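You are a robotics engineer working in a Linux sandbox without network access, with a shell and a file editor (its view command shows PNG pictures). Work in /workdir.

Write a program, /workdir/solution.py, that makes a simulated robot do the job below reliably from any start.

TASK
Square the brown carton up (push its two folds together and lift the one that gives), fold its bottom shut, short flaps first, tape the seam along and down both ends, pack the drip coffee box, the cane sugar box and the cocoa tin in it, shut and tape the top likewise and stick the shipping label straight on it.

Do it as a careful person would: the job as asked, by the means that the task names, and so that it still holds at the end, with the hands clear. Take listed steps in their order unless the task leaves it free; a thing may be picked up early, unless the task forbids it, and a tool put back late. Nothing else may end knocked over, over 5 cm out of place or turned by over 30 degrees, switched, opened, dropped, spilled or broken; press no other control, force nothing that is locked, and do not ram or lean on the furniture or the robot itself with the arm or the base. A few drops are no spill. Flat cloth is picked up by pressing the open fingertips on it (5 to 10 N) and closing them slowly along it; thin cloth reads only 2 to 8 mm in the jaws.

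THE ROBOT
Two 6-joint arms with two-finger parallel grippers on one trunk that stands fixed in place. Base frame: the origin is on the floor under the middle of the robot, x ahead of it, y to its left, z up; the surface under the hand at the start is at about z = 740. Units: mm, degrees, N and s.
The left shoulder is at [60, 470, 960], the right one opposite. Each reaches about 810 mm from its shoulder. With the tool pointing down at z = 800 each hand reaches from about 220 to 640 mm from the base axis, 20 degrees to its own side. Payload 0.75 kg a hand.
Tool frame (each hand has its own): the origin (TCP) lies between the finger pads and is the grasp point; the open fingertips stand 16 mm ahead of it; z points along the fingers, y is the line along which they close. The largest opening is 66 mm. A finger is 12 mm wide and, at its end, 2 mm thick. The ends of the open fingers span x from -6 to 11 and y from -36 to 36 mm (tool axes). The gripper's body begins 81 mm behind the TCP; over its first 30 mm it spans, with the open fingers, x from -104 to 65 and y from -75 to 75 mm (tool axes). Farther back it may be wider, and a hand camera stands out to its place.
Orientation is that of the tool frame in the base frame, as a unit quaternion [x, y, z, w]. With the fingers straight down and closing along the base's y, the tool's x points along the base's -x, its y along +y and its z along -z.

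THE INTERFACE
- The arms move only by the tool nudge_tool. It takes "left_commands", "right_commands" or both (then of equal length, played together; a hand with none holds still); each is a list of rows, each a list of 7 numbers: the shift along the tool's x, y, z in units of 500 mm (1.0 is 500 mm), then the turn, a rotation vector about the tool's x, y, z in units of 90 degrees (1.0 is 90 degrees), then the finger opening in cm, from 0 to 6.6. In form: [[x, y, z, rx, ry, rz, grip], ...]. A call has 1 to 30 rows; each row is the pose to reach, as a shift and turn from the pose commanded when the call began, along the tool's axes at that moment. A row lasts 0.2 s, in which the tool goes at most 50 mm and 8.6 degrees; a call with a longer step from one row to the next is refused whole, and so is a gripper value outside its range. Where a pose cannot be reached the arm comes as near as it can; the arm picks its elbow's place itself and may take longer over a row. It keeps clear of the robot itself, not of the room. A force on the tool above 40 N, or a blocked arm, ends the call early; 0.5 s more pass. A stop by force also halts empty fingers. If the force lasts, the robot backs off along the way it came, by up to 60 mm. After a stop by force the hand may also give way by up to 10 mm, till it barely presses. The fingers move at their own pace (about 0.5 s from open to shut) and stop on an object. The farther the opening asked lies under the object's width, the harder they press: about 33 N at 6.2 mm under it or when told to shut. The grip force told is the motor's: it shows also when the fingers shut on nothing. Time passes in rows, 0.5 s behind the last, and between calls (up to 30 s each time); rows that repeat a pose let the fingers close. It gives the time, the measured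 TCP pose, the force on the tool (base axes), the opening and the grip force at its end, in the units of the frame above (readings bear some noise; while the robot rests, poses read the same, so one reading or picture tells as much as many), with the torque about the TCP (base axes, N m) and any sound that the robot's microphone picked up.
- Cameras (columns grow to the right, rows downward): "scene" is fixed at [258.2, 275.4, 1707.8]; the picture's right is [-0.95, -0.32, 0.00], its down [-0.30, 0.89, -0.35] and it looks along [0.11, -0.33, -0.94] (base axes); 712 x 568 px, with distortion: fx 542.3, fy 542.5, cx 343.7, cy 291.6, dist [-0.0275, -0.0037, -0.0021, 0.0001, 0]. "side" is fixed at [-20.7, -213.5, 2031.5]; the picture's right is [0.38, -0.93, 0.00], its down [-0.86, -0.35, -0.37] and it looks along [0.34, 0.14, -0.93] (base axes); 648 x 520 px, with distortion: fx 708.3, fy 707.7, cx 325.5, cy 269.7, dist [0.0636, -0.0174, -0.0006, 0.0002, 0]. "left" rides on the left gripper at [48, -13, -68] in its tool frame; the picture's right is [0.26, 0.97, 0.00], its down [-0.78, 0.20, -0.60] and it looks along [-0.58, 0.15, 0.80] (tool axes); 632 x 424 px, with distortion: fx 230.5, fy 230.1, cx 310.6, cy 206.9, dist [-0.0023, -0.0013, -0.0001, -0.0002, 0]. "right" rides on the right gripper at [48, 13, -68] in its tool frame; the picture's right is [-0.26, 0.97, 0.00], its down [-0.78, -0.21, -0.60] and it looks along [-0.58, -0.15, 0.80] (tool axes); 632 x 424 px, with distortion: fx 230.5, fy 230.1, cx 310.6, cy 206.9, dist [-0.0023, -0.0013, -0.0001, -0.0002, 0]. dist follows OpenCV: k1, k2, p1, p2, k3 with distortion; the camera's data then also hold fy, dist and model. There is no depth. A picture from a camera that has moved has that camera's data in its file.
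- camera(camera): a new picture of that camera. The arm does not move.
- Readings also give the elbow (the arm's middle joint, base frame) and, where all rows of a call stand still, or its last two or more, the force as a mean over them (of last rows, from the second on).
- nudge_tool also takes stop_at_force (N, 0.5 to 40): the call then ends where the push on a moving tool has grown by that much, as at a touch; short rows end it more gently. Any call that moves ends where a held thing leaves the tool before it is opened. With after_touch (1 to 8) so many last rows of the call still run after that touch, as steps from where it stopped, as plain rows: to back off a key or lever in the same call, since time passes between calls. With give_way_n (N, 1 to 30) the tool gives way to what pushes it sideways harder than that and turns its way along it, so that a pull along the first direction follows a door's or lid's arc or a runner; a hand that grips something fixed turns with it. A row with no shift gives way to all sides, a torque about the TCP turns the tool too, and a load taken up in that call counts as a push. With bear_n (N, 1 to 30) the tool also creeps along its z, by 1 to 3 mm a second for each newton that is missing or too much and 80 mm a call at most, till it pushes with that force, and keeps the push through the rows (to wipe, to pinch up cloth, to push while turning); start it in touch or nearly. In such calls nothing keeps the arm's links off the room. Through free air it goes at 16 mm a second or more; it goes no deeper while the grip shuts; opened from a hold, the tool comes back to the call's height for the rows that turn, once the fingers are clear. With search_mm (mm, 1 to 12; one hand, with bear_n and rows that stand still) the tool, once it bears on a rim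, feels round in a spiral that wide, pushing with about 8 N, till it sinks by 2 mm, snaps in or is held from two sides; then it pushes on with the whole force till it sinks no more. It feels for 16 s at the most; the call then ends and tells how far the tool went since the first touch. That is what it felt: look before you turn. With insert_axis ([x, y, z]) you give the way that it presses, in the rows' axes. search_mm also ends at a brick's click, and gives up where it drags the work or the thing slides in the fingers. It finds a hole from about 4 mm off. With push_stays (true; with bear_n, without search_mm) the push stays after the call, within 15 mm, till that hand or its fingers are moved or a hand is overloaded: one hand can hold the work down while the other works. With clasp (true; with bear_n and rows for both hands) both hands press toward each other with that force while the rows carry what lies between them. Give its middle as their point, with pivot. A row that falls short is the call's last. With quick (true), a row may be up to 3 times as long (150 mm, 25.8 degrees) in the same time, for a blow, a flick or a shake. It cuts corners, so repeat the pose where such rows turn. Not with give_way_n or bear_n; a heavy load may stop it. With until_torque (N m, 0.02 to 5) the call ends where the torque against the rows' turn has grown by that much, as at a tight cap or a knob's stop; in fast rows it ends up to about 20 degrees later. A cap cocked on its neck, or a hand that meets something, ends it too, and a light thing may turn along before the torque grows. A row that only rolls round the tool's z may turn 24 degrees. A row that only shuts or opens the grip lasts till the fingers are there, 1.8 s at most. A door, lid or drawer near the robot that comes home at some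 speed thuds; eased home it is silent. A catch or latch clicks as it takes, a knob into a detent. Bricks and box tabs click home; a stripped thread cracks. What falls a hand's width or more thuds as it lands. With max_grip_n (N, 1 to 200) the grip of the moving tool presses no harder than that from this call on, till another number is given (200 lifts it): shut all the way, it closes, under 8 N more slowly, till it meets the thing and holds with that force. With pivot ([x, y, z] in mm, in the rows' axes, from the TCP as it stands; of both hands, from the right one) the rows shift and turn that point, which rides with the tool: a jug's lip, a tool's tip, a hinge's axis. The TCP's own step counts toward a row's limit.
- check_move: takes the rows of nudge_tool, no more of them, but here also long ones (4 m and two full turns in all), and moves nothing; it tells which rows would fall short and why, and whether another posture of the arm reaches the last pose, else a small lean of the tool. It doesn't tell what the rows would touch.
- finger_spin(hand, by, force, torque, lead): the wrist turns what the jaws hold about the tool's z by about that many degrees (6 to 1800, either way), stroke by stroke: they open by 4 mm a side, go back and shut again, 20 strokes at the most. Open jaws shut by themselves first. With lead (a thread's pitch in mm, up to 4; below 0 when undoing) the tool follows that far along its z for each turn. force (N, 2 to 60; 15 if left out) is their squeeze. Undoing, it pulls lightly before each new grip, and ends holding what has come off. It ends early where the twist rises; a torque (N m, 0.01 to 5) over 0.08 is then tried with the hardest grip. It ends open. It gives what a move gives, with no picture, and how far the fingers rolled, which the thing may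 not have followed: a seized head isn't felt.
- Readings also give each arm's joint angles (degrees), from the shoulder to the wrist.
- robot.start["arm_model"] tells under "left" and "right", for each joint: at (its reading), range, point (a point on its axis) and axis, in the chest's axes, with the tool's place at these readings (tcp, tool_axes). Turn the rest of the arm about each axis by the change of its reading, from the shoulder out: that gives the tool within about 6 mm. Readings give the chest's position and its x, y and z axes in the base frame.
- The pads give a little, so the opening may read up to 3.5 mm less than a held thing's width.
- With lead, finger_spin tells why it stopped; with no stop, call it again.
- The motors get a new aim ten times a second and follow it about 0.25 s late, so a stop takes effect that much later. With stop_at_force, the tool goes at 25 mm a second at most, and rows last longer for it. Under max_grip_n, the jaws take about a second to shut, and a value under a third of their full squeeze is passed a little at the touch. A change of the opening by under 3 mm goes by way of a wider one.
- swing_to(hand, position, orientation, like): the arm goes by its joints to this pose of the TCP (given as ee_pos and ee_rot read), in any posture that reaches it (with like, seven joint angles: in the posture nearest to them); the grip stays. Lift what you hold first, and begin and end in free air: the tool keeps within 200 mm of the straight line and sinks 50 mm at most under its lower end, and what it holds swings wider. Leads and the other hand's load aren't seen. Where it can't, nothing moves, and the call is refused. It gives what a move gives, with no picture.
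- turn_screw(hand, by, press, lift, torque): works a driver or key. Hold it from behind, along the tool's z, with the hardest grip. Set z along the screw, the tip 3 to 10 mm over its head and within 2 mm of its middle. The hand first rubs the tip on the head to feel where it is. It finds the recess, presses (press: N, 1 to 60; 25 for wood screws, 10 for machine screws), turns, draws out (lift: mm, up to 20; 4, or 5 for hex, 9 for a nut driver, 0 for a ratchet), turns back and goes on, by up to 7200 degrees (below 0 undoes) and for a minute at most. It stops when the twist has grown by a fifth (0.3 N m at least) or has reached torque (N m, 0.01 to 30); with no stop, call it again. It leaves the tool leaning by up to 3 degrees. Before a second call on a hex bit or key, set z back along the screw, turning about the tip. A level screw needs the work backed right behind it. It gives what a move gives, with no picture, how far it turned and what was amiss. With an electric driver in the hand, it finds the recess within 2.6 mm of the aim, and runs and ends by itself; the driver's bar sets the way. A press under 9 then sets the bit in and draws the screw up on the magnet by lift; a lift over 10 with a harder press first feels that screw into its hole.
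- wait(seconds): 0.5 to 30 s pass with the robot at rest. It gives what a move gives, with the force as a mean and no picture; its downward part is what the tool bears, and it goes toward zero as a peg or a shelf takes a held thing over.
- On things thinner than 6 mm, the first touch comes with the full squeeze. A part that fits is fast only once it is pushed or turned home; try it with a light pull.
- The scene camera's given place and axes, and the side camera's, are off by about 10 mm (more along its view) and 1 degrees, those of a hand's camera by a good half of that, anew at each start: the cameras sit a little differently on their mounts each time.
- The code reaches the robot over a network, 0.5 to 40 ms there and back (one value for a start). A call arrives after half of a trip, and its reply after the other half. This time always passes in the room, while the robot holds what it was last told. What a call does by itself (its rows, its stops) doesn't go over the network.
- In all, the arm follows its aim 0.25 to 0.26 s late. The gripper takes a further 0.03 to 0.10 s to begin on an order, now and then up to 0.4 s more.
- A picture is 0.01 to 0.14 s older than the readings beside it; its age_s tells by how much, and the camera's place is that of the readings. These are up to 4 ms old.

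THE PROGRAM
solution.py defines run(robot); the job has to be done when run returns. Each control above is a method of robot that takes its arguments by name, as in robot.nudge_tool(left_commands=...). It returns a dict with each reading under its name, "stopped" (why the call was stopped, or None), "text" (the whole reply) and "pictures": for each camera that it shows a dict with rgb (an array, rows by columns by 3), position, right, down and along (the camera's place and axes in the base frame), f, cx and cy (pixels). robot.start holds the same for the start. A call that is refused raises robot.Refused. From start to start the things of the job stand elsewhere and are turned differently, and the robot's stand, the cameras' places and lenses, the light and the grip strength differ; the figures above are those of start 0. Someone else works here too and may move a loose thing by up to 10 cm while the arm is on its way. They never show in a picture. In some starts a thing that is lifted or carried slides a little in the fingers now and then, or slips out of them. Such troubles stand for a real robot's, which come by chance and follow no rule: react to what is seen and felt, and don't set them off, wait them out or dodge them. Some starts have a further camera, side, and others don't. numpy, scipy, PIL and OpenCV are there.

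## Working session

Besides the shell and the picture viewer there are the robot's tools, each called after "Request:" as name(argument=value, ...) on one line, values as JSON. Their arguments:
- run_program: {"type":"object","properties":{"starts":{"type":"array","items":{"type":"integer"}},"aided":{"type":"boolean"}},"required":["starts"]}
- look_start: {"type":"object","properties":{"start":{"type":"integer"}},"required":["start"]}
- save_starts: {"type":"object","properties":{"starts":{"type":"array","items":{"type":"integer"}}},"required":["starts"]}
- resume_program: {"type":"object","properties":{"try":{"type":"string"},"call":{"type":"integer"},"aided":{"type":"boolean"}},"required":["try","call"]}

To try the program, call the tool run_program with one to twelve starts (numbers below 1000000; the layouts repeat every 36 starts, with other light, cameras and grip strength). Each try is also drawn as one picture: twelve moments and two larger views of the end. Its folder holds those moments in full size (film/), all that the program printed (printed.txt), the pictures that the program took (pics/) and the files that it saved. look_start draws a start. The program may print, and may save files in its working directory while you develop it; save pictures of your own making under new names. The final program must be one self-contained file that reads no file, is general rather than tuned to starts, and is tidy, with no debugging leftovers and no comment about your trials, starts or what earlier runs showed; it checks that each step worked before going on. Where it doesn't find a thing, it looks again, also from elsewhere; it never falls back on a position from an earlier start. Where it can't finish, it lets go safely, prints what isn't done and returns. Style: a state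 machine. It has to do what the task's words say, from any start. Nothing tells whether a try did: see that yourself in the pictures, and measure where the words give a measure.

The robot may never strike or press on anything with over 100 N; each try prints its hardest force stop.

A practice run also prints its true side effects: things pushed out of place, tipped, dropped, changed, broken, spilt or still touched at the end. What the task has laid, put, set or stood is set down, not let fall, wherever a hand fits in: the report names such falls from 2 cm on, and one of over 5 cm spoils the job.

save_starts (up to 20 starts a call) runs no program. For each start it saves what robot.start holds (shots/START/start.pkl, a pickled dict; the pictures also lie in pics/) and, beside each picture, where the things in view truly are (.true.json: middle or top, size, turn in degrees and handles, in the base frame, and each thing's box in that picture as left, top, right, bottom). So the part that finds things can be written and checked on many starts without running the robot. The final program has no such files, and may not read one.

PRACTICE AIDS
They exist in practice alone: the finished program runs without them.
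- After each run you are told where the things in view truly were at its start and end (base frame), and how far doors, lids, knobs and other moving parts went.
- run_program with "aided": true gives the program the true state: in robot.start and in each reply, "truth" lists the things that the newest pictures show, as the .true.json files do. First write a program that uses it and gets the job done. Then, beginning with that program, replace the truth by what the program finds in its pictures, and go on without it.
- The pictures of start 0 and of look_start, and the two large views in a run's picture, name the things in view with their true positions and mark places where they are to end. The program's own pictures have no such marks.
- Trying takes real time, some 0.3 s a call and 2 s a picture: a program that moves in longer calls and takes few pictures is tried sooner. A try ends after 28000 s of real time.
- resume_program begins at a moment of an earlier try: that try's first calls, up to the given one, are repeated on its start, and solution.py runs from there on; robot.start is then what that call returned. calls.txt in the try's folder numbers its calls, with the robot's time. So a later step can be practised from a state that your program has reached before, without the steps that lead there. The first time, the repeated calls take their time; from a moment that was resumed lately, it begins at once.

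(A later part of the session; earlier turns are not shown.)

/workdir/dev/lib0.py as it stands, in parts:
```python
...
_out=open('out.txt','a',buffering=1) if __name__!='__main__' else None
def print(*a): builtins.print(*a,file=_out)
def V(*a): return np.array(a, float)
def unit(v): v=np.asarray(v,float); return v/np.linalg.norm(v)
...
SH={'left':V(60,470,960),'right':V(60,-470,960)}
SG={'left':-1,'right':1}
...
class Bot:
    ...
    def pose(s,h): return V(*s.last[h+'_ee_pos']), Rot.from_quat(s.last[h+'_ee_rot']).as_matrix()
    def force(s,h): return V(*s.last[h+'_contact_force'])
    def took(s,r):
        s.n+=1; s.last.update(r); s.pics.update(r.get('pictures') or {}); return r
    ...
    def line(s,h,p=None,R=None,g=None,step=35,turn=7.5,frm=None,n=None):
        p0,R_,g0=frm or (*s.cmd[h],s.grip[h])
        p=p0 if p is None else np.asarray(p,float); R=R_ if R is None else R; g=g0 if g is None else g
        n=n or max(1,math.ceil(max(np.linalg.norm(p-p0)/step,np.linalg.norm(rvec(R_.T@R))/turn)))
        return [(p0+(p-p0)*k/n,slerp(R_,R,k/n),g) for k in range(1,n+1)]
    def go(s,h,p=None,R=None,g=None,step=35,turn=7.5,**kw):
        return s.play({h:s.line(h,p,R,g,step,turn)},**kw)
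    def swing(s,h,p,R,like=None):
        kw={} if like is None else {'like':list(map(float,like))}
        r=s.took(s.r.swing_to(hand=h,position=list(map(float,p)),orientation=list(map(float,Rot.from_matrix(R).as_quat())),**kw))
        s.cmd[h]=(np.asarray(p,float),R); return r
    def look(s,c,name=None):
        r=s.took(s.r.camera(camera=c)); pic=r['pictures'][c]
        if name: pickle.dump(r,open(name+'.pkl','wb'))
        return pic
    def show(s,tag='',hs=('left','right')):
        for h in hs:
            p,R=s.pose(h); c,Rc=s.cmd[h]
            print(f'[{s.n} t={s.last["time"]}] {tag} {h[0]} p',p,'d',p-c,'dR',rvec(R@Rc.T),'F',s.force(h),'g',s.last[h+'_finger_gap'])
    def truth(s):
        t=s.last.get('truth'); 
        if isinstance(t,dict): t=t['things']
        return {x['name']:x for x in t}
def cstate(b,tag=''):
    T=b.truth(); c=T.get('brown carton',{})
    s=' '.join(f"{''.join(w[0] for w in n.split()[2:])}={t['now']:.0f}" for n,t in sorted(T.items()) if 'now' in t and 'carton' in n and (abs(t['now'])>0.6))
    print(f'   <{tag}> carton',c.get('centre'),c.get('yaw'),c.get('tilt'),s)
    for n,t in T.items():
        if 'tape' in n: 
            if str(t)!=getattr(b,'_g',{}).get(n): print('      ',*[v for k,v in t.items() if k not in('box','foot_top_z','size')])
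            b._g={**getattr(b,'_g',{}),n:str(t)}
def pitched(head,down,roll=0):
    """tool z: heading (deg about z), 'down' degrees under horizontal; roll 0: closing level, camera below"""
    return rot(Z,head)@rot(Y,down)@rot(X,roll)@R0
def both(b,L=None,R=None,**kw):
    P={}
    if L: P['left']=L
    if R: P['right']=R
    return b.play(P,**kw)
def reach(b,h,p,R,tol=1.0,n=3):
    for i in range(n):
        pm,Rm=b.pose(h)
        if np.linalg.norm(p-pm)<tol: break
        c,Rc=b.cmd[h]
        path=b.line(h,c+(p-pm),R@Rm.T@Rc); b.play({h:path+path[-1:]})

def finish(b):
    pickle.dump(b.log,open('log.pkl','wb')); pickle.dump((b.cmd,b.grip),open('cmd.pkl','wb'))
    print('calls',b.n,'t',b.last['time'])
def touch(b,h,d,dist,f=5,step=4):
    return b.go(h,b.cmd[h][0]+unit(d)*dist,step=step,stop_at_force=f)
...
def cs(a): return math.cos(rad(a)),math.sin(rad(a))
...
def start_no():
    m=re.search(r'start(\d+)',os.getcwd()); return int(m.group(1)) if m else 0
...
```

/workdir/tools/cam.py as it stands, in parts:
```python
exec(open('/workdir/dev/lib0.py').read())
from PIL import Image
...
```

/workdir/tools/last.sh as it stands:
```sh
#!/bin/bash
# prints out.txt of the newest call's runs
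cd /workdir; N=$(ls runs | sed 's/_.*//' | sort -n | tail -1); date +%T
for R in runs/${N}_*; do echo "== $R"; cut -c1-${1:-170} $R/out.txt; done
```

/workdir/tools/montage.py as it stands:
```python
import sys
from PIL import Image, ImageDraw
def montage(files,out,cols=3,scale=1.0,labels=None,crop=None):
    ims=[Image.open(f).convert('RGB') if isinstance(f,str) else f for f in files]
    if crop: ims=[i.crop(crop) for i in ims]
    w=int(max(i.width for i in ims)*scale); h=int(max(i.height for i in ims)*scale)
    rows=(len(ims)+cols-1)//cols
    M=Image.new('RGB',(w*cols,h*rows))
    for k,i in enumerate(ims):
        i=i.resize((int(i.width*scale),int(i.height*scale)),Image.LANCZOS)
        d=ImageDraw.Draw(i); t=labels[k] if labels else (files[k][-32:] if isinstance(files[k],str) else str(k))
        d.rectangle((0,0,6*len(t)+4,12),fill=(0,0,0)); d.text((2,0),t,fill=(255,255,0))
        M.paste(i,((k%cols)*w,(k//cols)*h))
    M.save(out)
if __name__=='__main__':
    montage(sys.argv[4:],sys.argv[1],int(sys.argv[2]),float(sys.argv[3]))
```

Request:
run_program(starts=[0,12,48,84], aided=true)

```text
start 0: the program ran to its end; ended at 69 s after 50 calls; force stops 0; side effects: mo gun is still touched; picture: runs/008_start0/film.png
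truly, at the start (base frame, mm): brown carton middle [401.0, -126.0, 742.0], turned -89.0 degrees; drip coffee box middle [382.0, 290.0, 761.0], turned -33.0 degrees; brown carton inside top [357.0, -127.0, 818.0], turned -89.0 degrees; cane sugar box middle [322.0, 65.0, 755.0], turned 114.0 degrees; cocoa tin middle [432.0, 86.0, 760.0], turned 63.0 degrees; shipping label middle [509.0, 271.0, 815.0], turned -101.0 degrees; label feeder middle [541.0, 265.0, 777.0], turned -101.0 degrees; brown carton back wall middle [404.0, -276.0, 751.0], turned to 178.0 degrees (shut 90.0, open 0.0); brown carton left wall middle [401.0, -96.0, 748.0], turned to 2.0 degrees (shut 90.0, open 0.0); brown carton front bottom flap middle [313.0, -127.0, 742.0], turned to 0.0 degrees (shut 90.0, open 0.0); brown carton back bottom flap middle [316.0, -277.0, 751.0], turned to 0.0 degrees (shut 90.0, open 0.0); brown carton left bottom flap middle [316.0, -97.0, 748.0], turned to 0.0 degrees (shut 90.0, open 0.0); brown carton front top flap middle [490.0, -124.0, 742.0], turned to 0.0 degrees (shut 90.0, open 0.0); brown carton left top flap middle [486.0, -94.0, 748.0], turned to 0.0 degrees (shut 90.0, open 0.0); brown carton back top flap middle [493.0, -274.0, 751.0], turned to 0.0 degrees (shut 90.0, open 0.0); red tape gun middle [450.0, -536.0, 769.0], turned 32.0 degrees
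truly, at the end (base frame, mm): brown carton middle [408.0, -141.0, 742.0], turned -89.0 degrees; drip coffee box middle [382.0, 290.0, 761.0], turned -33.0 degrees; brown carton inside top [363.0, -142.0, 819.0], turned -89.0 degrees; cane sugar box middle [322.0, 65.0, 755.0], turned 114.0 degrees; cocoa tin middle [432.0, 86.0, 760.0], turned 63.0 degrees; shipping label middle [509.0, 271.0, 815.0], turned -101.0 degrees; brown carton left bottom flap middle [323.0, -113.0, 748.0], turned to 0.4 degrees (shut 90.0, open 0.0); brown carton front bottom flap middle [319.0, -143.0, 742.0], turned to -0.0 degrees (shut 90.0, open 0.0); brown carton left wall middle [407.0, -111.0, 748.0], turned to 2.0 degrees (shut 90.0, open 0.0); red tape gun middle [401.0, -355.0, 1044.0], turned 92.0 degrees; brown carton left top flap middle [492.0, -109.0, 748.0], turned to 0.0 degrees (shut 90.0, open 0.0); brown carton front top flap middle [497.0, -139.0, 742.0], turned to 0.0 degrees (shut 90.0, open 0.0); brown carton back bottom flap middle [322.0, -293.0, 751.0], turned to 0.0 degrees (shut 90.0, open 0.0); brown carton back wall middle [411.0, -291.0, 751.0], turned to 178.0 degrees (shut 90.0, open 0.0); brown carton right bottom flap middle [326.0, -323.0, 744.0], turned to 0.1 degrees (shut 90.0, open 0.0); brown carton back top flap middle [499.0, -289.0, 751.0], turned to 0.0 degrees (shut 90.0, open 0.0)
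truly, parts that move: brown carton back wall turns from 90 (shut) to 0 (open) degrees: 178 at the start, 178 to 178 on the way, 178 at the end; brown carton left wall turns from 90 (shut) to 0 (open) degrees: 2 at the start, 2 to 2 on the way, 2 at the end; brown carton front bottom flap turns from 90 (shut) to 0 (open) degrees: 0 at the start, 0 to 0 on the way, -0 at the end; brown carton back bottom flap turns from 90 (shut) to 0 (open) degrees: 0 at the start, 0 to 0 on the way, 0 at the end; brown carton left bottom flap turns from 90 (shut) to 0 (open) degrees: 0 at the start, 0 to 0.4 on the way, 0.4 at the end; brown carton front top flap turns from 90 (shut) to 0 (open) degrees: 0 at the start, 0 to 0 on the way, 0 at the end; brown carton left top flap turns from 90 (shut) to 0 (open) degrees: 0 at the start, 0 to 0 on the way, 0 at the end; brown carton back top flap turns from 90 (shut) to 0 (open) degrees: 0 at the start, 0 to 0 on the way, 0 at the end

start 12: the program ran to its end; ended at 110 s after 90 calls; force stops 0; side effects: none; picture: runs/008_start12/film.png
truly, at the start (base frame, mm): brown carton middle [433.0, -47.0, 742.0], turned -90.0 degrees; drip coffee box middle [317.0, 152.0, 761.0], turned -160.0 degrees; brown carton inside top [388.0, -47.0, 818.0], turned -90.0 degrees; cane sugar box middle [403.0, 263.0, 755.0], turned -139.0 degrees; cocoa tin middle [599.0, 94.0, 760.0], turned 92.0 degrees; shipping label middle [531.0, 258.0, 815.0], turned -90.0 degrees; label feeder middle [564.0, 258.0, 777.0], turned -90.0 degrees; brown carton back bottom flap middle [344.0, -197.0, 751.0], turned to 0.0 degrees (shut 90.0, open 0.0); brown carton front bottom flap middle [344.0, -47.0, 742.0], turned to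 0.0 degrees (shut 90.0, open 0.0); brown carton left bottom flap middle [348.0, -17.0, 748.0], turned to 0.0 degrees (shut 90.0, open 0.0); brown carton back wall middle [433.0, -197.0, 751.0], turned to 178.0 degrees (shut 90.0, open 0.0); brown carton left wall middle [433.0, -17.0, 748.0], turned to 2.0 degrees (shut 90.0, open 0.0); brown carton left top flap middle [518.0, -17.0, 748.0], turned to 0.0 degrees (shut 90.0, open 0.0); brown carton back top flap middle [522.0, -197.0, 751.0], turned to 0.0 degrees (shut 90.0, open 0.0); brown carton front top flap middle [522.0, -47.0, 742.0], turned to 0.0 degrees (shut 90.0, open 0.0); scrap tray middle [423.0, 605.0, 754.0], turned -90.0 degrees
truly, at the end (base frame, mm): brown carton middle [392.0, -290.0, 742.0], turned -61.0 degrees; drip coffee box middle [317.0, 152.0, 761.0], turned -160.0 degrees; brown carton inside top [352.0, -311.0, 818.0], turned -61.0 degrees; cane sugar box middle [403.0, 263.0, 755.0], turned -139.0 degrees; cocoa tin middle [599.0, 94.0, 760.0], turned 92.0 degrees; shipping label middle [531.0, 258.0, 815.0], turned -90.0 degrees; red tape gun middle [548.0, -647.0, 769.0], turned 14.0 degrees; brown carton right bottom flap middle [403.0, -488.0, 745.0], turned to 0.5 degrees (shut 90.0, open 0.0); brown carton right wall middle [478.0, -448.0, 744.0], turned to 2.0 degrees (shut 90.0, open 0.0); brown carton back bottom flap middle [385.0, -464.0, 751.0], turned to -0.1 degrees (shut 90.0, open 0.0); brown carton back wall middle [463.0, -421.0, 751.0], turned to 178.0 degrees (shut 90.0, open 0.0); brown carton left top flap middle [452.0, -222.0, 748.0], turned to 0.0 degrees (shut 90.0, open 0.0); brown carton back top flap middle [541.0, -379.0, 751.0], turned to 0.1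 degrees (shut 90.0, open 0.0); brown carton left wall middle [377.0, -263.0, 748.0], turned to 2.0 degrees (shut 90.0, open 0.0); brown carton front top flap middle [470.0, -247.0, 742.0], turned to 0.3 degrees (shut 90.0, open 0.0); brown carton left bottom flap middle [303.0, -304.0, 748.0], turned to -0.1 degrees (shut 90.0, open 0.0)
truly, parts that move: brown carton back bottom flap turns from 90 (shut) to 0 (open) degrees: 0 at the start, -0.2 to 0 on the way, -0.1 at the end; brown carton front bottom flap turns from 90 (shut) to 0 (open) degrees: 0 at the start, 0 to 0.5 on the way, 0.5 at the end; brown carton left bottom flap turns from 90 (shut) to 0 (open) degrees: 0 at the start, -0.1 to 0 on the way, -0.1 at the end; brown carton back wall turns from 90 (shut) to 0 (open) degrees: 178 at the start, 178 to 178 on the way, 178 at the end; brown carton left wall turns from 90 (shut) to 0 (open) degrees: 2 at the start, 2 to 2 on the way, 2 at the end; brown carton left top flap turns from 90 (shut) to 0 (open) degrees: 0 at the start, 0 to 0 on the way, 0 at the end; brown carton back top flap turns from 90 (shut) to 0 (open) degrees: 0 at the start, 0 to 0.1 on the way, 0.1 at the end; brown carton front top flap turns from 90 (shut) to 0 (open) degrees: 0 at the start, 0 to 0.3 on the way, 0.3 at the end

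start 48: the program ran to its end; ended at 99 s after 82 calls; force stops 0; side effects: mo gun is still touched; picture: runs/008_start48/film.png
truly, at the start (base frame, mm): brown carton middle [433.0, -47.0, 742.0], turned -90.0 degrees; drip coffee box middle [317.0, 152.0, 761.0], turned -160.0 degrees; brown carton inside top [388.0, -47.0, 818.0], turned -90.0 degrees; cane sugar box middle [403.0, 263.0, 755.0], turned -139.0 degrees; cocoa tin middle [599.0, 94.0, 760.0], turned 92.0 degrees; shipping label middle [531.0, 258.0, 815.0], turned -90.0 degrees; brown carton back bottom flap middle [344.0, -197.0, 751.0], turned to 0.0 degrees (shut 90.0, open 0.0); brown carton front bottom flap middle [344.0, -47.0, 742.0], turned to 0.0 degrees (shut 90.0, open 0.0); brown carton left bottom flap middle [348.0, -17.0, 748.0], turned to 0.0 degrees (shut 90.0, open 0.0); brown carton back wall middle [433.0, -197.0, 751.0], turned to 178.0 degrees (shut 90.0, open 0.0); brown carton right bottom flap middle [348.0, -227.0, 744.0], turned to -0.0 degrees (shut 90.0, open 0.0); brown carton left wall middle [433.0, -17.0, 748.0], turned to 2.0 degrees (shut 90.0, open 0.0); brown carton right wall middle [433.0, -227.0, 744.0], turned to 2.0 degrees (shut 90.0, open 0.0); label feeder middle [564.0, 258.0, 777.0], turned -90.0 degrees; brown carton back top flap middle [522.0, -197.0, 751.0], turned to 0.0 degrees (shut 90.0, open 0.0); brown carton left top flap middle [518.0, -17.0, 748.0], turned to 0.0 degrees (shut 90.0, open 0.0)
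truly, at the end (base frame, mm): brown carton middle [452.0, -173.0, 742.0], turned -75.0 degrees; drip coffee box middle [317.0, 152.0, 761.0], turned -160.0 degrees; brown carton inside top [410.0, -185.0, 819.0], turned -75.0 degrees; cane sugar box middle [403.0, 263.0, 755.0], turned -139.0 degrees; cocoa tin middle [599.0, 94.0, 760.0], turned 92.0 degrees; shipping label middle [531.0, 258.0, 815.0], turned -90.0 degrees; red tape gun middle [523.0, -450.0, 769.0], turned -35.0 degrees; brown carton left wall middle [445.0, -144.0, 749.0], turned to 2.0 degrees (shut 90.0, open 0.0); brown carton left top flap middle [526.0, -121.0, 749.0], turned to 0.0 degrees (shut 90.0, open 0.0); brown carton right bottom flap middle [418.0, -369.0, 744.0], turned to -0.0 degrees (shut 90.0, open 0.0); brown carton right wall middle [500.0, -347.0, 744.0], turned to 2.0 degrees (shut 90.0, open 0.0); brown carton front top flap middle [538.0, -149.0, 742.0], turned to 0.2 degrees (shut 90.0, open 0.0); brown carton left bottom flap middle [363.0, -166.0, 749.0], turned to 0.0 degrees (shut 90.0, open 0.0); brown carton back bottom flap middle [406.0, -341.0, 750.0], turned to 0.3 degrees (shut 90.0, open 0.0); brown carton back wall middle [492.0, -317.0, 751.0], turned to 178.0 degrees (shut 90.0, open 0.0); brown carton front bottom flap middle [367.0, -196.0, 742.0], turned to 0.0 degrees (shut 90.0, open 0.0)
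truly, parts that move: brown carton back bottom flap turns from 90 (shut) to 0 (open) degrees: 0 at the start, -0.2 to 0.3 on the way, 0.3 at the end; brown carton front bottom flap turns from 90 (shut) to 0 (open) degrees: 0 at the start, 0 to 0 on the way, 0 at the end; brown carton left bottom flap turns from 90 (shut) to 0 (open) degrees: 0 at the start, 0 to 0 on the way, 0 at the end; brown carton back wall turns from 90 (shut) to 0 (open) degrees: 178 at the start, 178 to 178 on the way, 178 at the end; brown carton right bottom flap turns from 90 (shut) to 0 (open) degrees: -0 at the start, -0 to -0 on the way, -0 at the end; brown carton left wall turns from 90 (shut) to 0 (open) degrees: 2 at the start, 2 to 2 on the way, 2 at the end; brown carton right wall turns from 90 (shut) to 0 (open) degrees: 2 at the start, 2 to 2 on the way, 2 at the end; brown carton back top flap turns from 90 (shut) to 0 (open) degrees: 0 at the start, 0 to 0 on the way, 0 at the end

start 84: the program ran to its end; ended at 104 s after 78 calls; force stops 2, the hardest at 42 N; side effects: none; picture: runs/008_start84/film.png
truly, at the start (base frame, mm): drip coffee box middle [317.0, 152.0, 761.0], turned -160.0 degrees; brown carton inside top [388.0, -47.0, 818.0], turned -90.0 degrees; cane sugar box middle [403.0, 263.0, 755.0], turned -139.0 degrees; cocoa tin middle [599.0, 94.0, 760.0], turned 92.0 degrees; shipping label middle [531.0, 258.0, 815.0], turned -90.0 degrees; brown carton back bottom flap middle [344.0, -197.0, 751.0], turned to 0.0 degrees (shut 90.0, open 0.0); brown carton front bottom flap middle [344.0, -47.0, 742.0], turned to 0.0 degrees (shut 90.0, open 0.0); brown carton left bottom flap middle [348.0, -17.0, 748.0], turned to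 0.0 degrees (shut 90.0, open 0.0); brown carton back wall middle [433.0, -197.0, 751.0], turned to 178.0 degrees (shut 90.0, open 0.0); brown carton left wall middle [433.0, -17.0, 748.0], turned to 2.0 degrees (shut 90.0, open 0.0); brown carton back top flap middle [522.0, -197.0, 751.0], turned to 0.0 degrees (shut 90.0, open 0.0); brown carton front top flap middle [522.0, -47.0, 742.0], turned to 0.0 degrees (shut 90.0, open 0.0); brown carton left top flap middle [518.0, -17.0, 748.0], turned to 0.0 degrees (shut 90.0, open 0.0); label feeder middle [564.0, 258.0, 777.0], turned -90.0 degrees; red tape gun middle [457.0, -458.0, 769.0], turned 10.0 degrees
truly, at the end (base frame, mm): drip coffee box middle [297.0, 186.0, 761.0], turned -121.0 degrees; brown carton inside top [400.0, 78.0, 818.0], turned -121.0 degrees; cane sugar box middle [445.0, 358.0, 755.0], turned -156.0 degrees; cocoa tin middle [635.0, 225.0, 760.0], turned 103.0 degrees; shipping label middle [536.0, 322.0, 815.0], turned -120.0 degrees; brown carton back top flap middle [437.0, -119.0, 751.0], turned to 0.4 degrees (shut 90.0, open 0.0); brown carton back wall middle [361.0, -73.0, 751.0], turned to 178.0 degrees (shut 90.0, open 0.0); label feeder middle [564.0, 306.0, 777.0], turned -120.0 degrees; brown carton back bottom flap middle [285.0, -27.0, 751.0], turned to 0.0 degrees (shut 90.0, open 0.0); brown carton front top flap middle [514.0, 10.0, 742.0], turned to 0.2 degrees (shut 90.0, open 0.0); brown carton left top flap middle [527.0, 37.0, 748.0], turned to -0.0 degrees (shut 90.0, open 0.0); brown carton left wall middle [454.0, 81.0, 748.0], turned to 2.0 degrees (shut 90.0, open 0.0); brown carton left bottom flap middle [381.0, 125.0, 748.0], turned to 0.1 degrees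 (shut 90.0, open 0.0); brown carton front bottom flap middle [362.0, 101.0, 742.0], turned to 0.2 degrees (shut 90.0, open 0.0); red tape gun middle [457.0, -458.0, 769.0], turned 10.0 degrees; scrap tray middle [423.0, 605.0, 754.0], turned -90.0 degrees
truly, parts that move: brown carton back bottom flap turns from 90 (shut) to 0 (open) degrees: 0 at the start, 0 to 0 on the way, 0 at the end; brown carton front bottom flap turns from 90 (shut) to 0 (open) degrees: 0 at the start, 0 to 0.2 on the way, 0.2 at the end; brown carton left bottom flap turns from 90 (shut) to 0 (open) degrees: 0 at the start, -0.1 to 0.2 on the way, 0.1 at the end; brown carton back wall turns from 90 (shut) to 0 (open) degrees: 178 at the start, 178 to 178 on the way, 178 at the end; brown carton left wall turns from 90 (shut) to 0 (open) degrees: 2 at the start, 2 to 2 on the way, 2 at the end; brown carton back top flap turns from 90 (shut) to 0 (open) degrees: 0 at the start, 0 to 0.4 on the way, 0.4 at the end; brown carton front top flap turns from 90 (shut) to 0 (open) degrees: 0 at the start, 0 to 0.3 on the way, 0.2 at the end; brown carton left top flap turns from 90 (shut) to 0 (open) degrees: 0 at the start, -0.3 to 0.1 on the way, -0 at the end
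```

```bash
cd /workdir; tools/last.sh
```

```text
16:36:59
== runs/008_start0
 roller [ 437.1 -158.8  897.8] phi 71 axis [100.   3.  -0.] F [-8.7 -3.5 -9.5] [] 
refused it found no way there; nothing moved
95 roller [ 432.5 -168.2  799.8] phi 94 axis [100.   4.  -0.] F [-1.6 -1.4 -3.8] [] 
press roller [ 434.9 -168.9  764.3] phi 95 axis [99. 11. -0.] F [8.9 7.7 0. ] [] 
 roller [ 439.7 -273.8  764.7] phi 94 axis [100.   9.  -0.] F [7.2 5.3 0.5] [] 
 roller [ 439.5 -278.5  822.7] phi 94 axis [99. 12.  0.] F [-4.6 -1.8 -7.5] [] 
122 roller [ 430.8 -243.   812.8] phi 105 axis [100.   1.  -0.] F [-2.4 -2.9 -5.5] [] 
press roller [ 426.6 -217.7  779.9] phi 105 axis [100.  -0.  -0.] F [-5.  -4.8 -4.9] [] 
 roller [ 457.3 -342.5  762. ] phi 115 axis [97. 25. -6.] F [ 3.6  5.2 23.9] [] 
 roller [ 424.8 -345.   761.8] phi 107 axis [ 99. -16.  -0.] F [ 4.1  2.2 -3.8] [] 
55 roller [ 384.5 -199.9  934.7] phi 53 axis [100.   1.  -0.] F [ 0.6  0.1 -6.3] [] 
press roller [ 389.8 -196.1  923. ] phi 54 axis [100.  -2.  -0.] F [ 2.8  0.5 -2.2] [] 
 roller [ 401.  -280.   860.3] phi 53 axis [100.  -2.  -0.] F [ 0.6  1.1 -2.2] [] 
 roller [ 398.8 -309.6  900.8] phi 53 axis [100.   5.  -0.] F [-4.8  0.9 -7.1] [] 
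calls 49 t 68.6
== runs/008_start12
c0 (0, 3) zc [2.7 7. ] F -27 gap 352 angles [2.0, 2.0, 2.0, 2.0] tilt 0 F [-1.1 -0.5 -2.9]
c0 (0, 5) zc [2.6 4.6] F -27 gap 362 angles [2.0, 2.0, 2.0, 2.0] tilt 0 F [-0.7  0.1 -2.8]
c0 (0, 7) zc [6.1 7.6] F -13 gap 319 angles [2.0, 2.0, 2.0, 2.0] tilt 0 F [ 2.5  0.3 -3.2]
c0L (0, 5) zc [3.9 8.6] F -2 gap 359 angles [2.0, 2.0, 2.0, 2.0] tilt 0 F [ 4.6 -0.5 -2.4]
c0L (0, 0) zc [ 2.9 -6.1] F -0 gap 362 angles [2.0, 2.0, 2.0, 2.0] tilt 0 F [ 4.4 -1.9 -3.2]
calls 90 t 110.1
== runs/008_start48
c90 (0, 4) zc [2.2 4.7] F -2 gap 127 angles [2.0, 2.0, 2.0, 2.0] tilt 0 F [ 0.2 -0.6 -2.5]
c90 (0, 6) zc [1.5 5.9] F -2 gap 144 angles [2.0, 2.0, 2.0, 2.0] tilt 0 F [ 0.9  0.8 -3. ]
c90 (0, 8) zc [ 2.9 11.3] F -1 gap 263 angles [2.0, 2.0, 2.0, 2.0] tilt 0 F [ 1.8 -0.2 -1.7]
STOP stopped in row 3 (right hand): the arm was blocked (hand on something outsi
c90L (0, 6) zc [2.8 3.8] F 0 gap 421 angles [2.0, 2.0, 2.0, 2.0] tilt 0 F [-1.7 -0.8  0.4]
calls 82 t 99.3
== runs/008_start84
STOP stopped in row 3 (right hand): the arm was blocked (hand on something outsi
vert0 (0, 0) zc [3.3 0.7] F -1 gap 364 angles [2.0, 2.0, 2.0, 2.0] tilt None F [ 0.  -0.4 -2.8]
vert0L (0, 0) zc [11.3  0.3] F -12 gap 267 angles [2.0, 2.0, 2.0, 2.0] tilt None F [-3.4 -8.2  6.4]
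STOP stopped in row 3 (right hand): the force on the tool passed its limit at 42
vert90 (0, 0) zc [2.  0.7] F 2 gap 274 angles [2.0, 2.0, 2.0, 2.0] tilt None F [ 0.2  0.6 -2.3]
STOP stopped in row 2 (left hand): the force on the tool passed its limit at 40 
vert90L (0, 0) zc [2.2 1.1] F -1 gap 187 angles [2.0, 2.0, 2.0, 2.0] tilt None F [ 2.7 -2.1 11.8]
calls 78 t 103.8
```

```bash
cd /workdir; ls runs/008_start0/pics/*left.png; python tools/montage.py view/m.png 3 1.0 $(ls runs/008_start0/pics/*left.png | sed -n '2,7p')
```

```text
runs/008_start0/pics/000_left.png
runs/008_start0/pics/017_left.png
runs/008_start0/pics/020_left.png
runs/008_start0/pics/030_left.png
runs/008_start0/pics/033_left.png
runs/008_start0/pics/035_left.png
runs/008_start0/pics/042_left.png
runs/008_start0/pics/045_left.png
runs/008_start0/pics/047_left.png
runs/008_start0/pics/054_left.png
runs/008_start0/pics/057_left.png
runs/008_start0/pics/059_left.png
```

View /workdir/view/m.png

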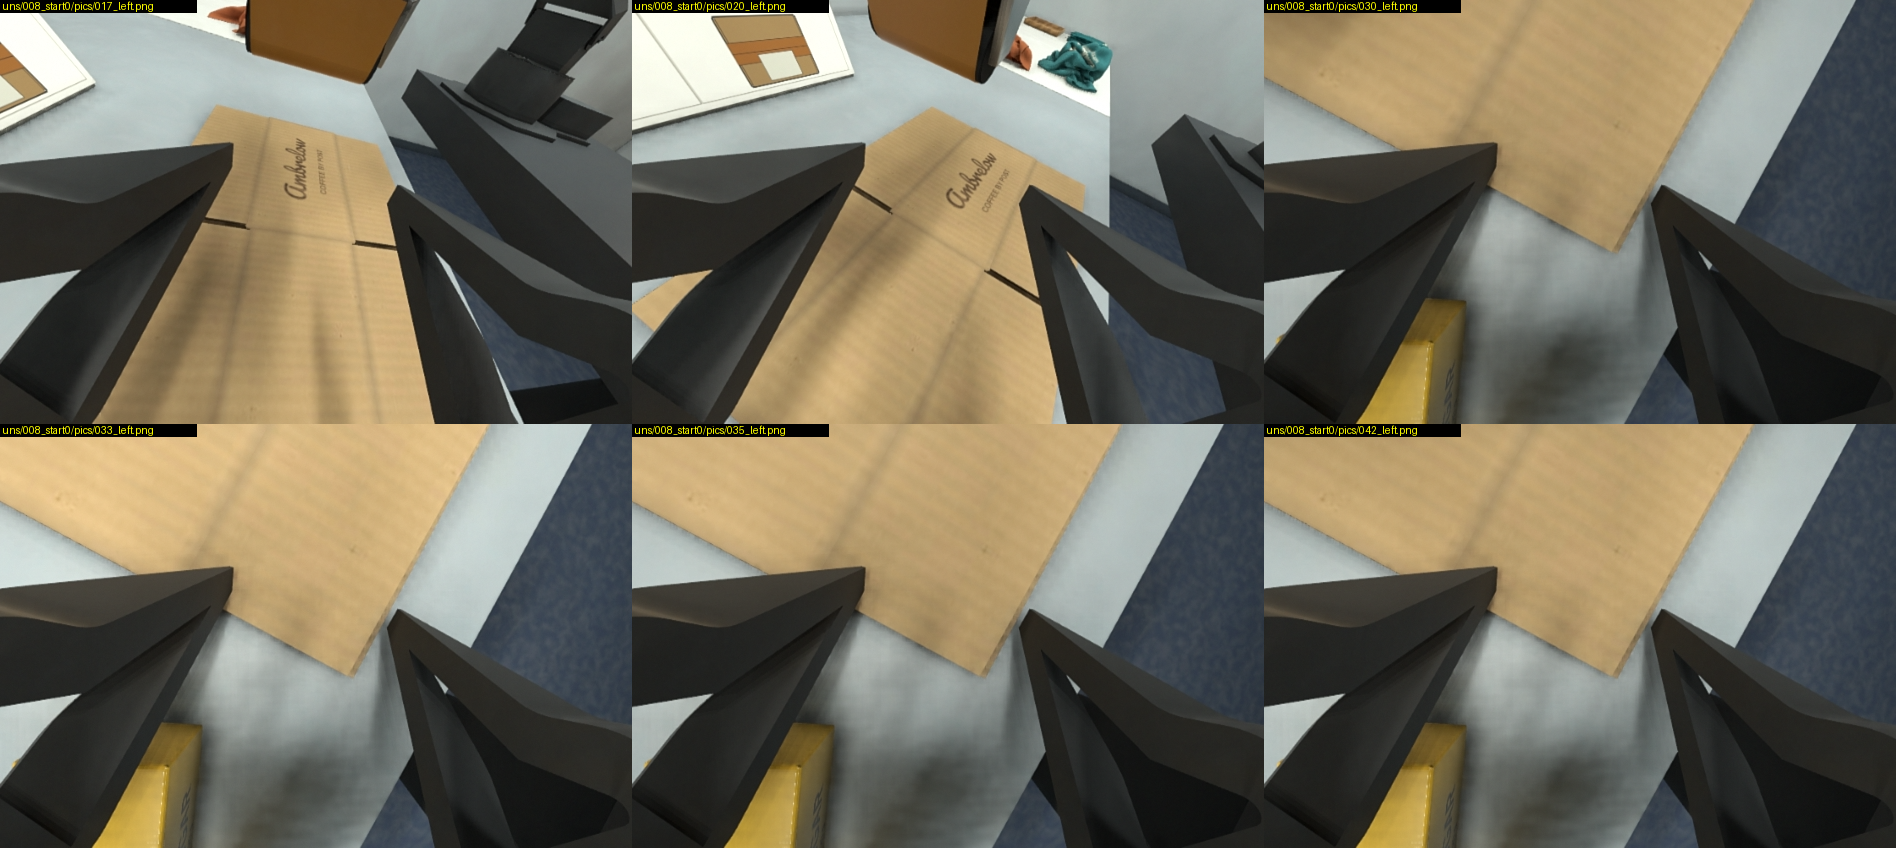

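```bash
cd /workdir; ls runs/008_start0/pics/*side.png runs/008_start0/film; python - <<'E'
from PIL import Image
import glob
f=sorted(glob.glob('runs/008_start0/pics/*side.png'))[-1]
a=Image.open(f).crop((280,200,648,470)).resize((1104,810),Image.LANCZOS); a.save('view/m.png')
E
```

```text
runs/008_start0/pics/000_side.png
runs/008_start0/pics/060_side.png

runs/008_start0/film:
00_0s.png
01_5s.png
02_13s.png
03_20s.png
04_29s.png
05_34s.png
06_40s.png
07_46s.png
08_53s.png
09_59s.png
10_67s.png
11_69s.png
```

View /workdir/view/m.png

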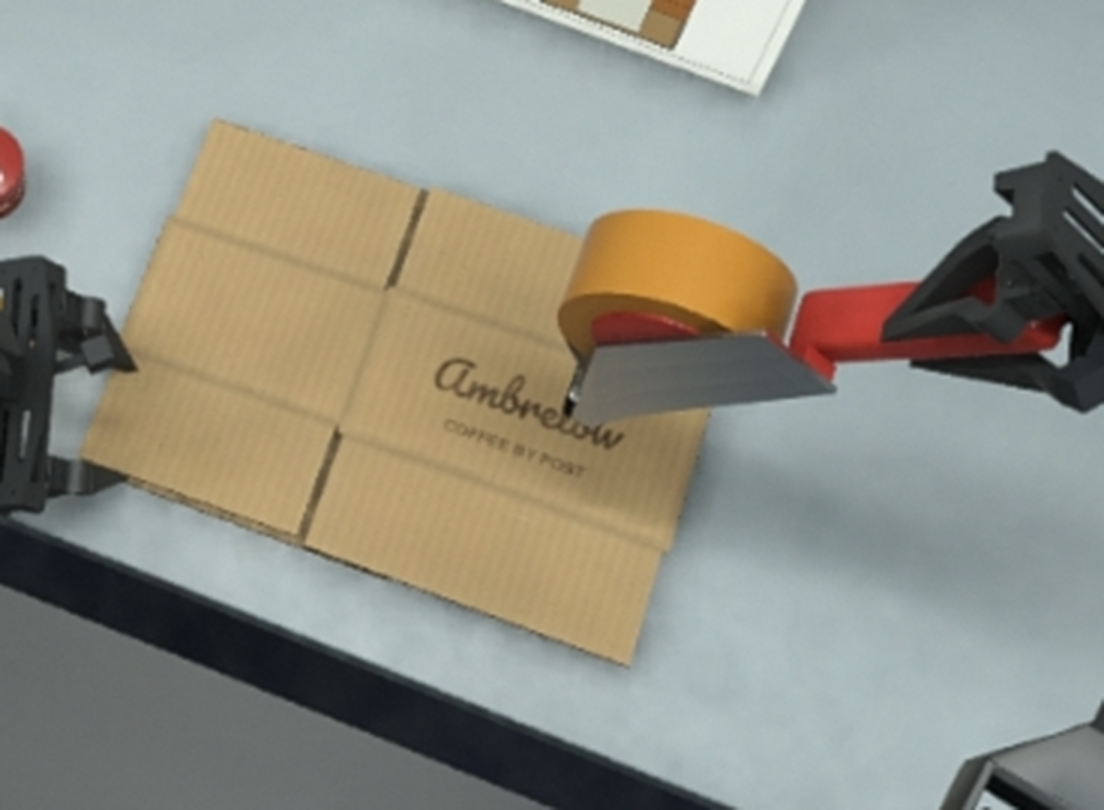

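```bash
cd /workdir; ls runs/007_start12/pics/*right.png runs/007_start48/pics/*right.png; python - <<'E'
from PIL import Image
import glob,sys
sys.path.insert(0,'tools')
from montage import montage
fs=['runs/008_start0/pics/030_left.png']+sorted(glob.glob('runs/007_start12/pics/*left.png'))[-1:]
print(fs)
ims=[Image.open(f).crop((180,100,480,300)).resize((900,600),Image.BICUBIC).point(lambda v:min(255,int(255*(v/255)**.6))) for f in fs]
montage(ims,'view/m.png',2)
E
```

```text
runs/007_start12/pics/000_right.png
runs/007_start12/pics/009_right.png
runs/007_start12/pics/018_right.png
runs/007_start12/pics/024_right.png
runs/007_start48/pics/000_right.png
runs/007_start48/pics/009_right.png
runs/007_start48/pics/018_right.png
runs/007_start48/pics/024_right.png
['runs/008_start0/pics/030_left.png', 'runs/007_start12/pics/008_left.png']
```

View /workdir/view/m.png

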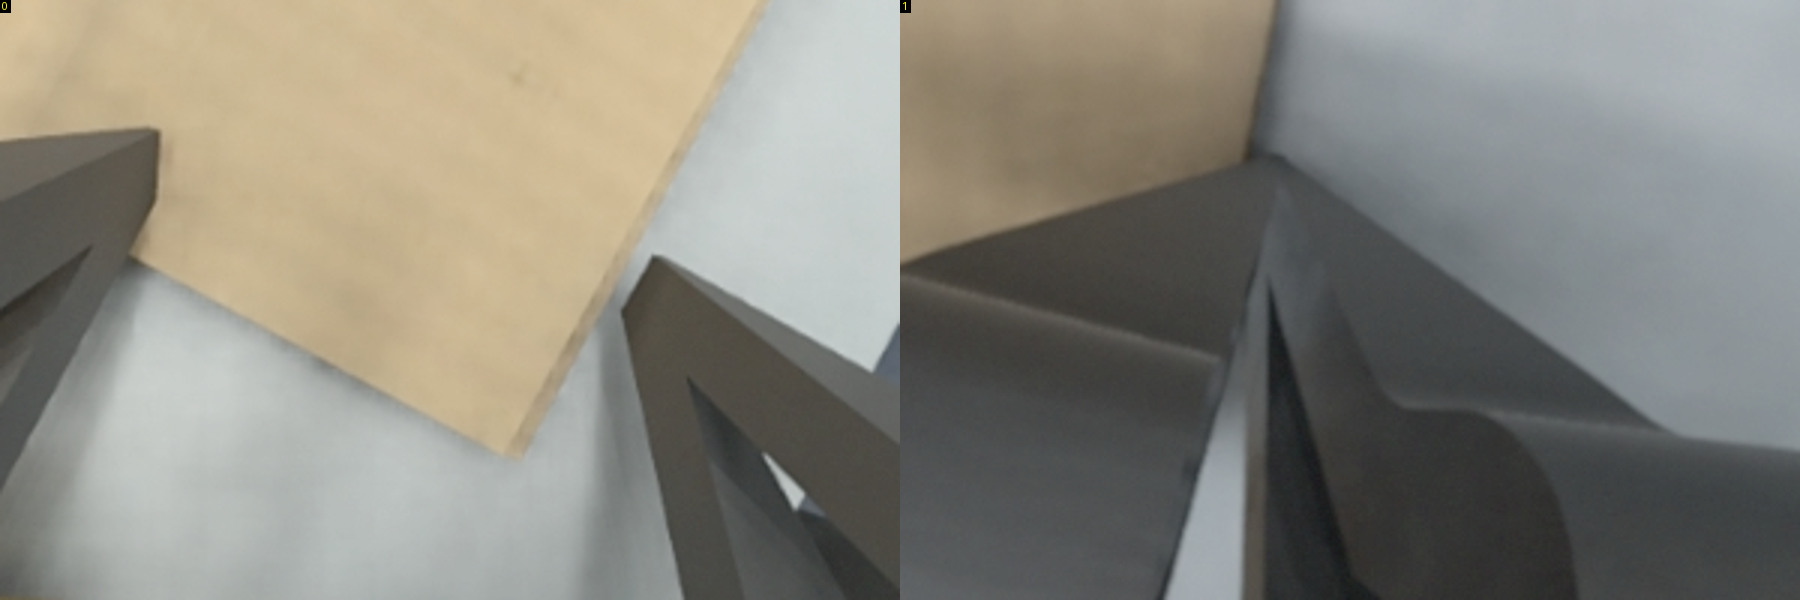

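```bash
cd /workdir; python - <<'E'
import numpy as np
np.set_printoptions(precision=1,suppress=True)
R=np.column_stack([[.26,.97,0],[-.78,.2,-.6],[-.58,.15,.8]]); u,_,vt=np.linalg.svd(R); R=u@vt; c=np.array([48,-13,-68.])
def bp(X,Y,y):
    u,v=180+X/3-.33,100+Y/3-.33; d=R@np.array([(u-310.6)/230.5,(v-206.9)/230.1,1]); return c+d*(y-c[1])/d[1]
for n,X,Y,y in [('Ltop',160,131,-33),('Lbot',157,199,-33),('Rtop',655,257,33),('Rbot',622,313,33),('R -x edge',683,600,33),('R +x edge',900,440,33),('L -x edge',0,485,-33),('L +x edge',0,205,-33),('R hole',688,378,33)]: print(n,bp(X,Y,y))
E
```

```text
Ltop [  8.7 -33.   16.3]
Lbot [ -1.4 -33.   17. ]
Rtop [10.3 33.  10.8]
Rbot [ 0.6 33.  11.1]
R -x edge [ -8.4  33.  -27.8]
R +x edge [ 21.1  33.  -32.2]
L -x edge [ -4.  -33.  -30.2]
L +x edge [ 20.6 -33.  -26.1]
R hole [ 5.8 33.  -8.5]
```

```bash
cd /workdir; cat > dev/e5.py <<'E'
def ang(b): return b.truth()['brown carton left wall']['now']
def setz(b,h,z,n=4):
    for i in range(n):
        d=z-b.pose(h)[0][2]
        if abs(d)<.6: break
        b.go(h,b.cmd[h][0]+V(0,0,d+np.sign(d)*1.0))
def geom(b):
    T=b.truth(); p=V(*T['brown carton back wall']['pivot']); q=V(*T['brown carton left wall']['pivot'])
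    return p, q+unit(q-p)*150
def mv(b,h,p,R,g):
    b.grip[h]=g
    if b.pose(h)[0][2]>900: b.swing(h,p,R)
    else: b.go(h,p,R,g)
def trial(b,name,RL,RR,zr,fmax=30):
    pr,pl=geom(b)
    tl=RL@V(-5,0,16); tr=RR@V(-5,0,16)
    mv(b,'left',V(pl[0],pl[1]+10,795)-tl,RL,0); mv(b,'right',V(pr[0],pr[1]-16,795)-tr,RR,0)
    both(b,*[b.line(h,b.cmd[h][0]+V(0,0,-22),g=0,n=3) for h in SH])
    z0={}
    for h in SH: touch(b,h,-Z,40); z0[h]=b.pose(h)[0][2]
    b.go('left',b.cmd['left'][0]+V(0,0,-7))
    if zr: setz(b,'right',z0['right']+zr)
    else: b.go('right',b.cmd['right'][0]+V(0,0,-3))
    for k in range(12):
        f=-b.force('right')[1]
        if f>fmax-2: break
        d=min(12,(fmax-f)*2)
        r=both(b,b.line('left',b.cmd['left'][0]+V(0,-d*.6*(f>9),0),n=2),b.line('right',b.cmd['right'][0]+V(0,d,0),n=2))
        gap=(b.pose('left')[0]+tl-b.pose('right')[0]-tr)[1]
        if k in(1,3,6): print('    z',np.array([b.pose(h)[0][2]-z0[h] for h in SH]),'gap %.0f'%gap,b.force('right'),b.force('left'))
        if r['stopped'] or ang(b)>5 or gap<335: break
    a=[ang(b)]; f=b.force('right')[1]; b.look('right')
    for k in range(3):
        b.go('right',b.cmd['right'][0]+V(0,0,13),step=6); a.append(ang(b))
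    c=b.truth().get('brown carton',{})
    print(name,zr,'F %.0f gap %.0f'%(f,gap),'angles',a,'tilt',c.get('tilt'),'F',b.force('right'))
    if a[-1]>6: return True
    b.go('right',b.cmd['right'][0]+V(0,0,-25),step=12)
    both(b,b.line('left',V(*b.cmd['left'][0][:1],b.pose('left')[0][1]+12,b.cmd['left'][0][2]),step=15),b.line('right',V(b.cmd['right'][0][0],b.pose('right')[0][1]-15,b.cmd['right'][0][2]),step=15))
    both(b,*[b.line(h,b.cmd[h][0]+V(0,0,40)) for h in SH])
def onward(b,n=14):
    for k in range(n):
        th=ang(b); co,si=cs(th+5)
        b.go('right',b.cmd['right'][0]+V(0,si,co)*22+(V(0,-8,0) if -b.force('right')[1]>12 else 0),step=8); print(b.pose('right')[0],b.force('right'),end=''); cstate(b)
        if th>100: break
    b.look('scene'); b.look('side')
    b.go('right',b.cmd['right'][0]+V(0,-120,0),step=10); cstate(b); b.took(b.r.wait(seconds=3)); cstate(b)
def chisel(h,head,pitch=30):
    R=pitched(head,pitch,90*SG[h]); return R,R@V(0,-34*np.sign(R[2,1]),16)
def land(b,h,xy,R,t,g=66):
    mv(b,h,V(*xy,790)-t,R,g); b.go(h,V(*xy,768)-t,g=g); reach(b,h,V(*xy,765)-t,R,2,1); touch(b,h,-Z,45); return b.pose(h)[0][2]
def liftfold(b,dx=0):
    pr,pl=geom(b); R,t=chisel('right',90,40)
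    land(b,'right',(pr[0]+dx,pr[1]-15),R,t); b.go('right',b.cmd['right'][0]+V(0,26,-2),step=6); cstate(b,'under')
    for k in range(4):
        b.go('right',b.cmd['right'][0]+V(0,2,10),step=6); print(b.pose('right')[0]+t,b.force('right'),end=''); cstate(b)
    b.look('right'); b.look('side')
    if ang(b)>6: onward(b)
def expC(b):
    pr,pl=geom(b); R,t=chisel('left',-30,33); xe=pl[0]-127; y=pl[1]-150
    z0=land(b,'left',(xe-16,y),R,t); b.show('',['left']); setz(b,'left',z0+5); b.look('left')
    for k in range(4):
        b.go('left',b.cmd['left'][0]+V(10,0,0),step=5); print(b.pose('left')[0]+t,b.pose('left')[0][2]-z0,end=''); cstate(b)
    b.look('left'); b.go('left',b.cmd['left'][0]+V(0,0,-12),step=5); b.show('',['left']); cstate(b)
    liftfold(b,-30)
def expD(b):
    pr,pl=geom(b); xe=pl[0]-127
    RL=pitched(-70,60,0); mv(b,'left',V(pl[0],pl[1]-40,810),RL,0); b.go('left',V(pl[0],pl[1]-40,780),g=0); touch(b,'left',-Z,40); b.go('left',b.cmd['left'][0]+V(0,0,-6))
    R,t=chisel('right',25,35)
    z0=land(b,'right',(xe-14,pl[1]-235),R,t); b.go('right',b.cmd['right'][0]+V(22,0,0),step=5); b.show('',['right']); b.look('right')
    for d in [(0,0,8),(2,0,8),(5,0,8),(8,0,8),(10,0,8),(10,0,8),(12,0,5),(12,0,3),(12,0,0)]:
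        b.go('right',b.cmd['right'][0]+V(*d),step=5); print(b.pose('right')[0]+t,b.force('right'),end=''); cstate(b)
    b.look('right'); b.go('right',b.cmd['right'][0]+V(-70,0,0),step=15); cstate(b,'free'); b.took(b.r.wait(seconds=3)); cstate(b)
    b.go('right',b.cmd['right'][0]+V(0,-100,100)); b.go('left',b.cmd['left'][0]+V(0,0,70)); pr,pl=geom(b); xe=pl[0]-127
    R,t=chisel('left',-30,35); b.go('left',V(xe-25,pl[1]-175,830)-t,R,66); b.go('left',V(xe-25,pl[1]-175,765)-t); reach(b,'left',V(xe-20,pl[1]-180,752)-t,R,1.5,2)
    b.go('left',b.cmd['left'][0]+V(50,0,0),step=8); touch(b,'left',-Z,30); b.go('left',b.cmd['left'][0]+V(0,0,-6)); cstate(b,'pin'); b.look('left')
    liftfold(b)
def run(robot):
    b=Bot(robot); s=start_no(); v=s//36
    try:
        if v==0: (trial(b,'a',pitched(-90,68,0),pitched(90,43,0),0) or trial(b,'b',pitched(-90,58,0),pitched(90,43,0),0,34) or trial(b,'c',pitched(-90,76,0),pitched(90,43,0),0,34)) and onward(b)
        if v==1: (trial(b,'a',pitched(-90,68,0),pitched(90,60,0),3) or trial(b,'b',pitched(-90,68,0),pitched(90,60,0),5,34) or trial(b,'c',pitched(-90,60,0),pitched(90,50,0),3,34)) and onward(b)
        if v==2: expC(b)
        if v==3: expD(b)
    finally: finish(b)
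E
python - <<'E'
s=open('dev/lib0.py').read()
s=s.replace("def print(*a): builtins.print(*a,file=_out)","def print(*a,**k): builtins.print(*a,file=_out,**k)")
i=s.index("    for n,t in T.items():\n        if 'tape' in n"); j=s.index("def pitched")
s=s[:i]+s[j:]
open('dev/lib0.py','w').write(s)
E
cat dev/lib0.py dev/e5.py > solution.py
```

```text
(no output)
```

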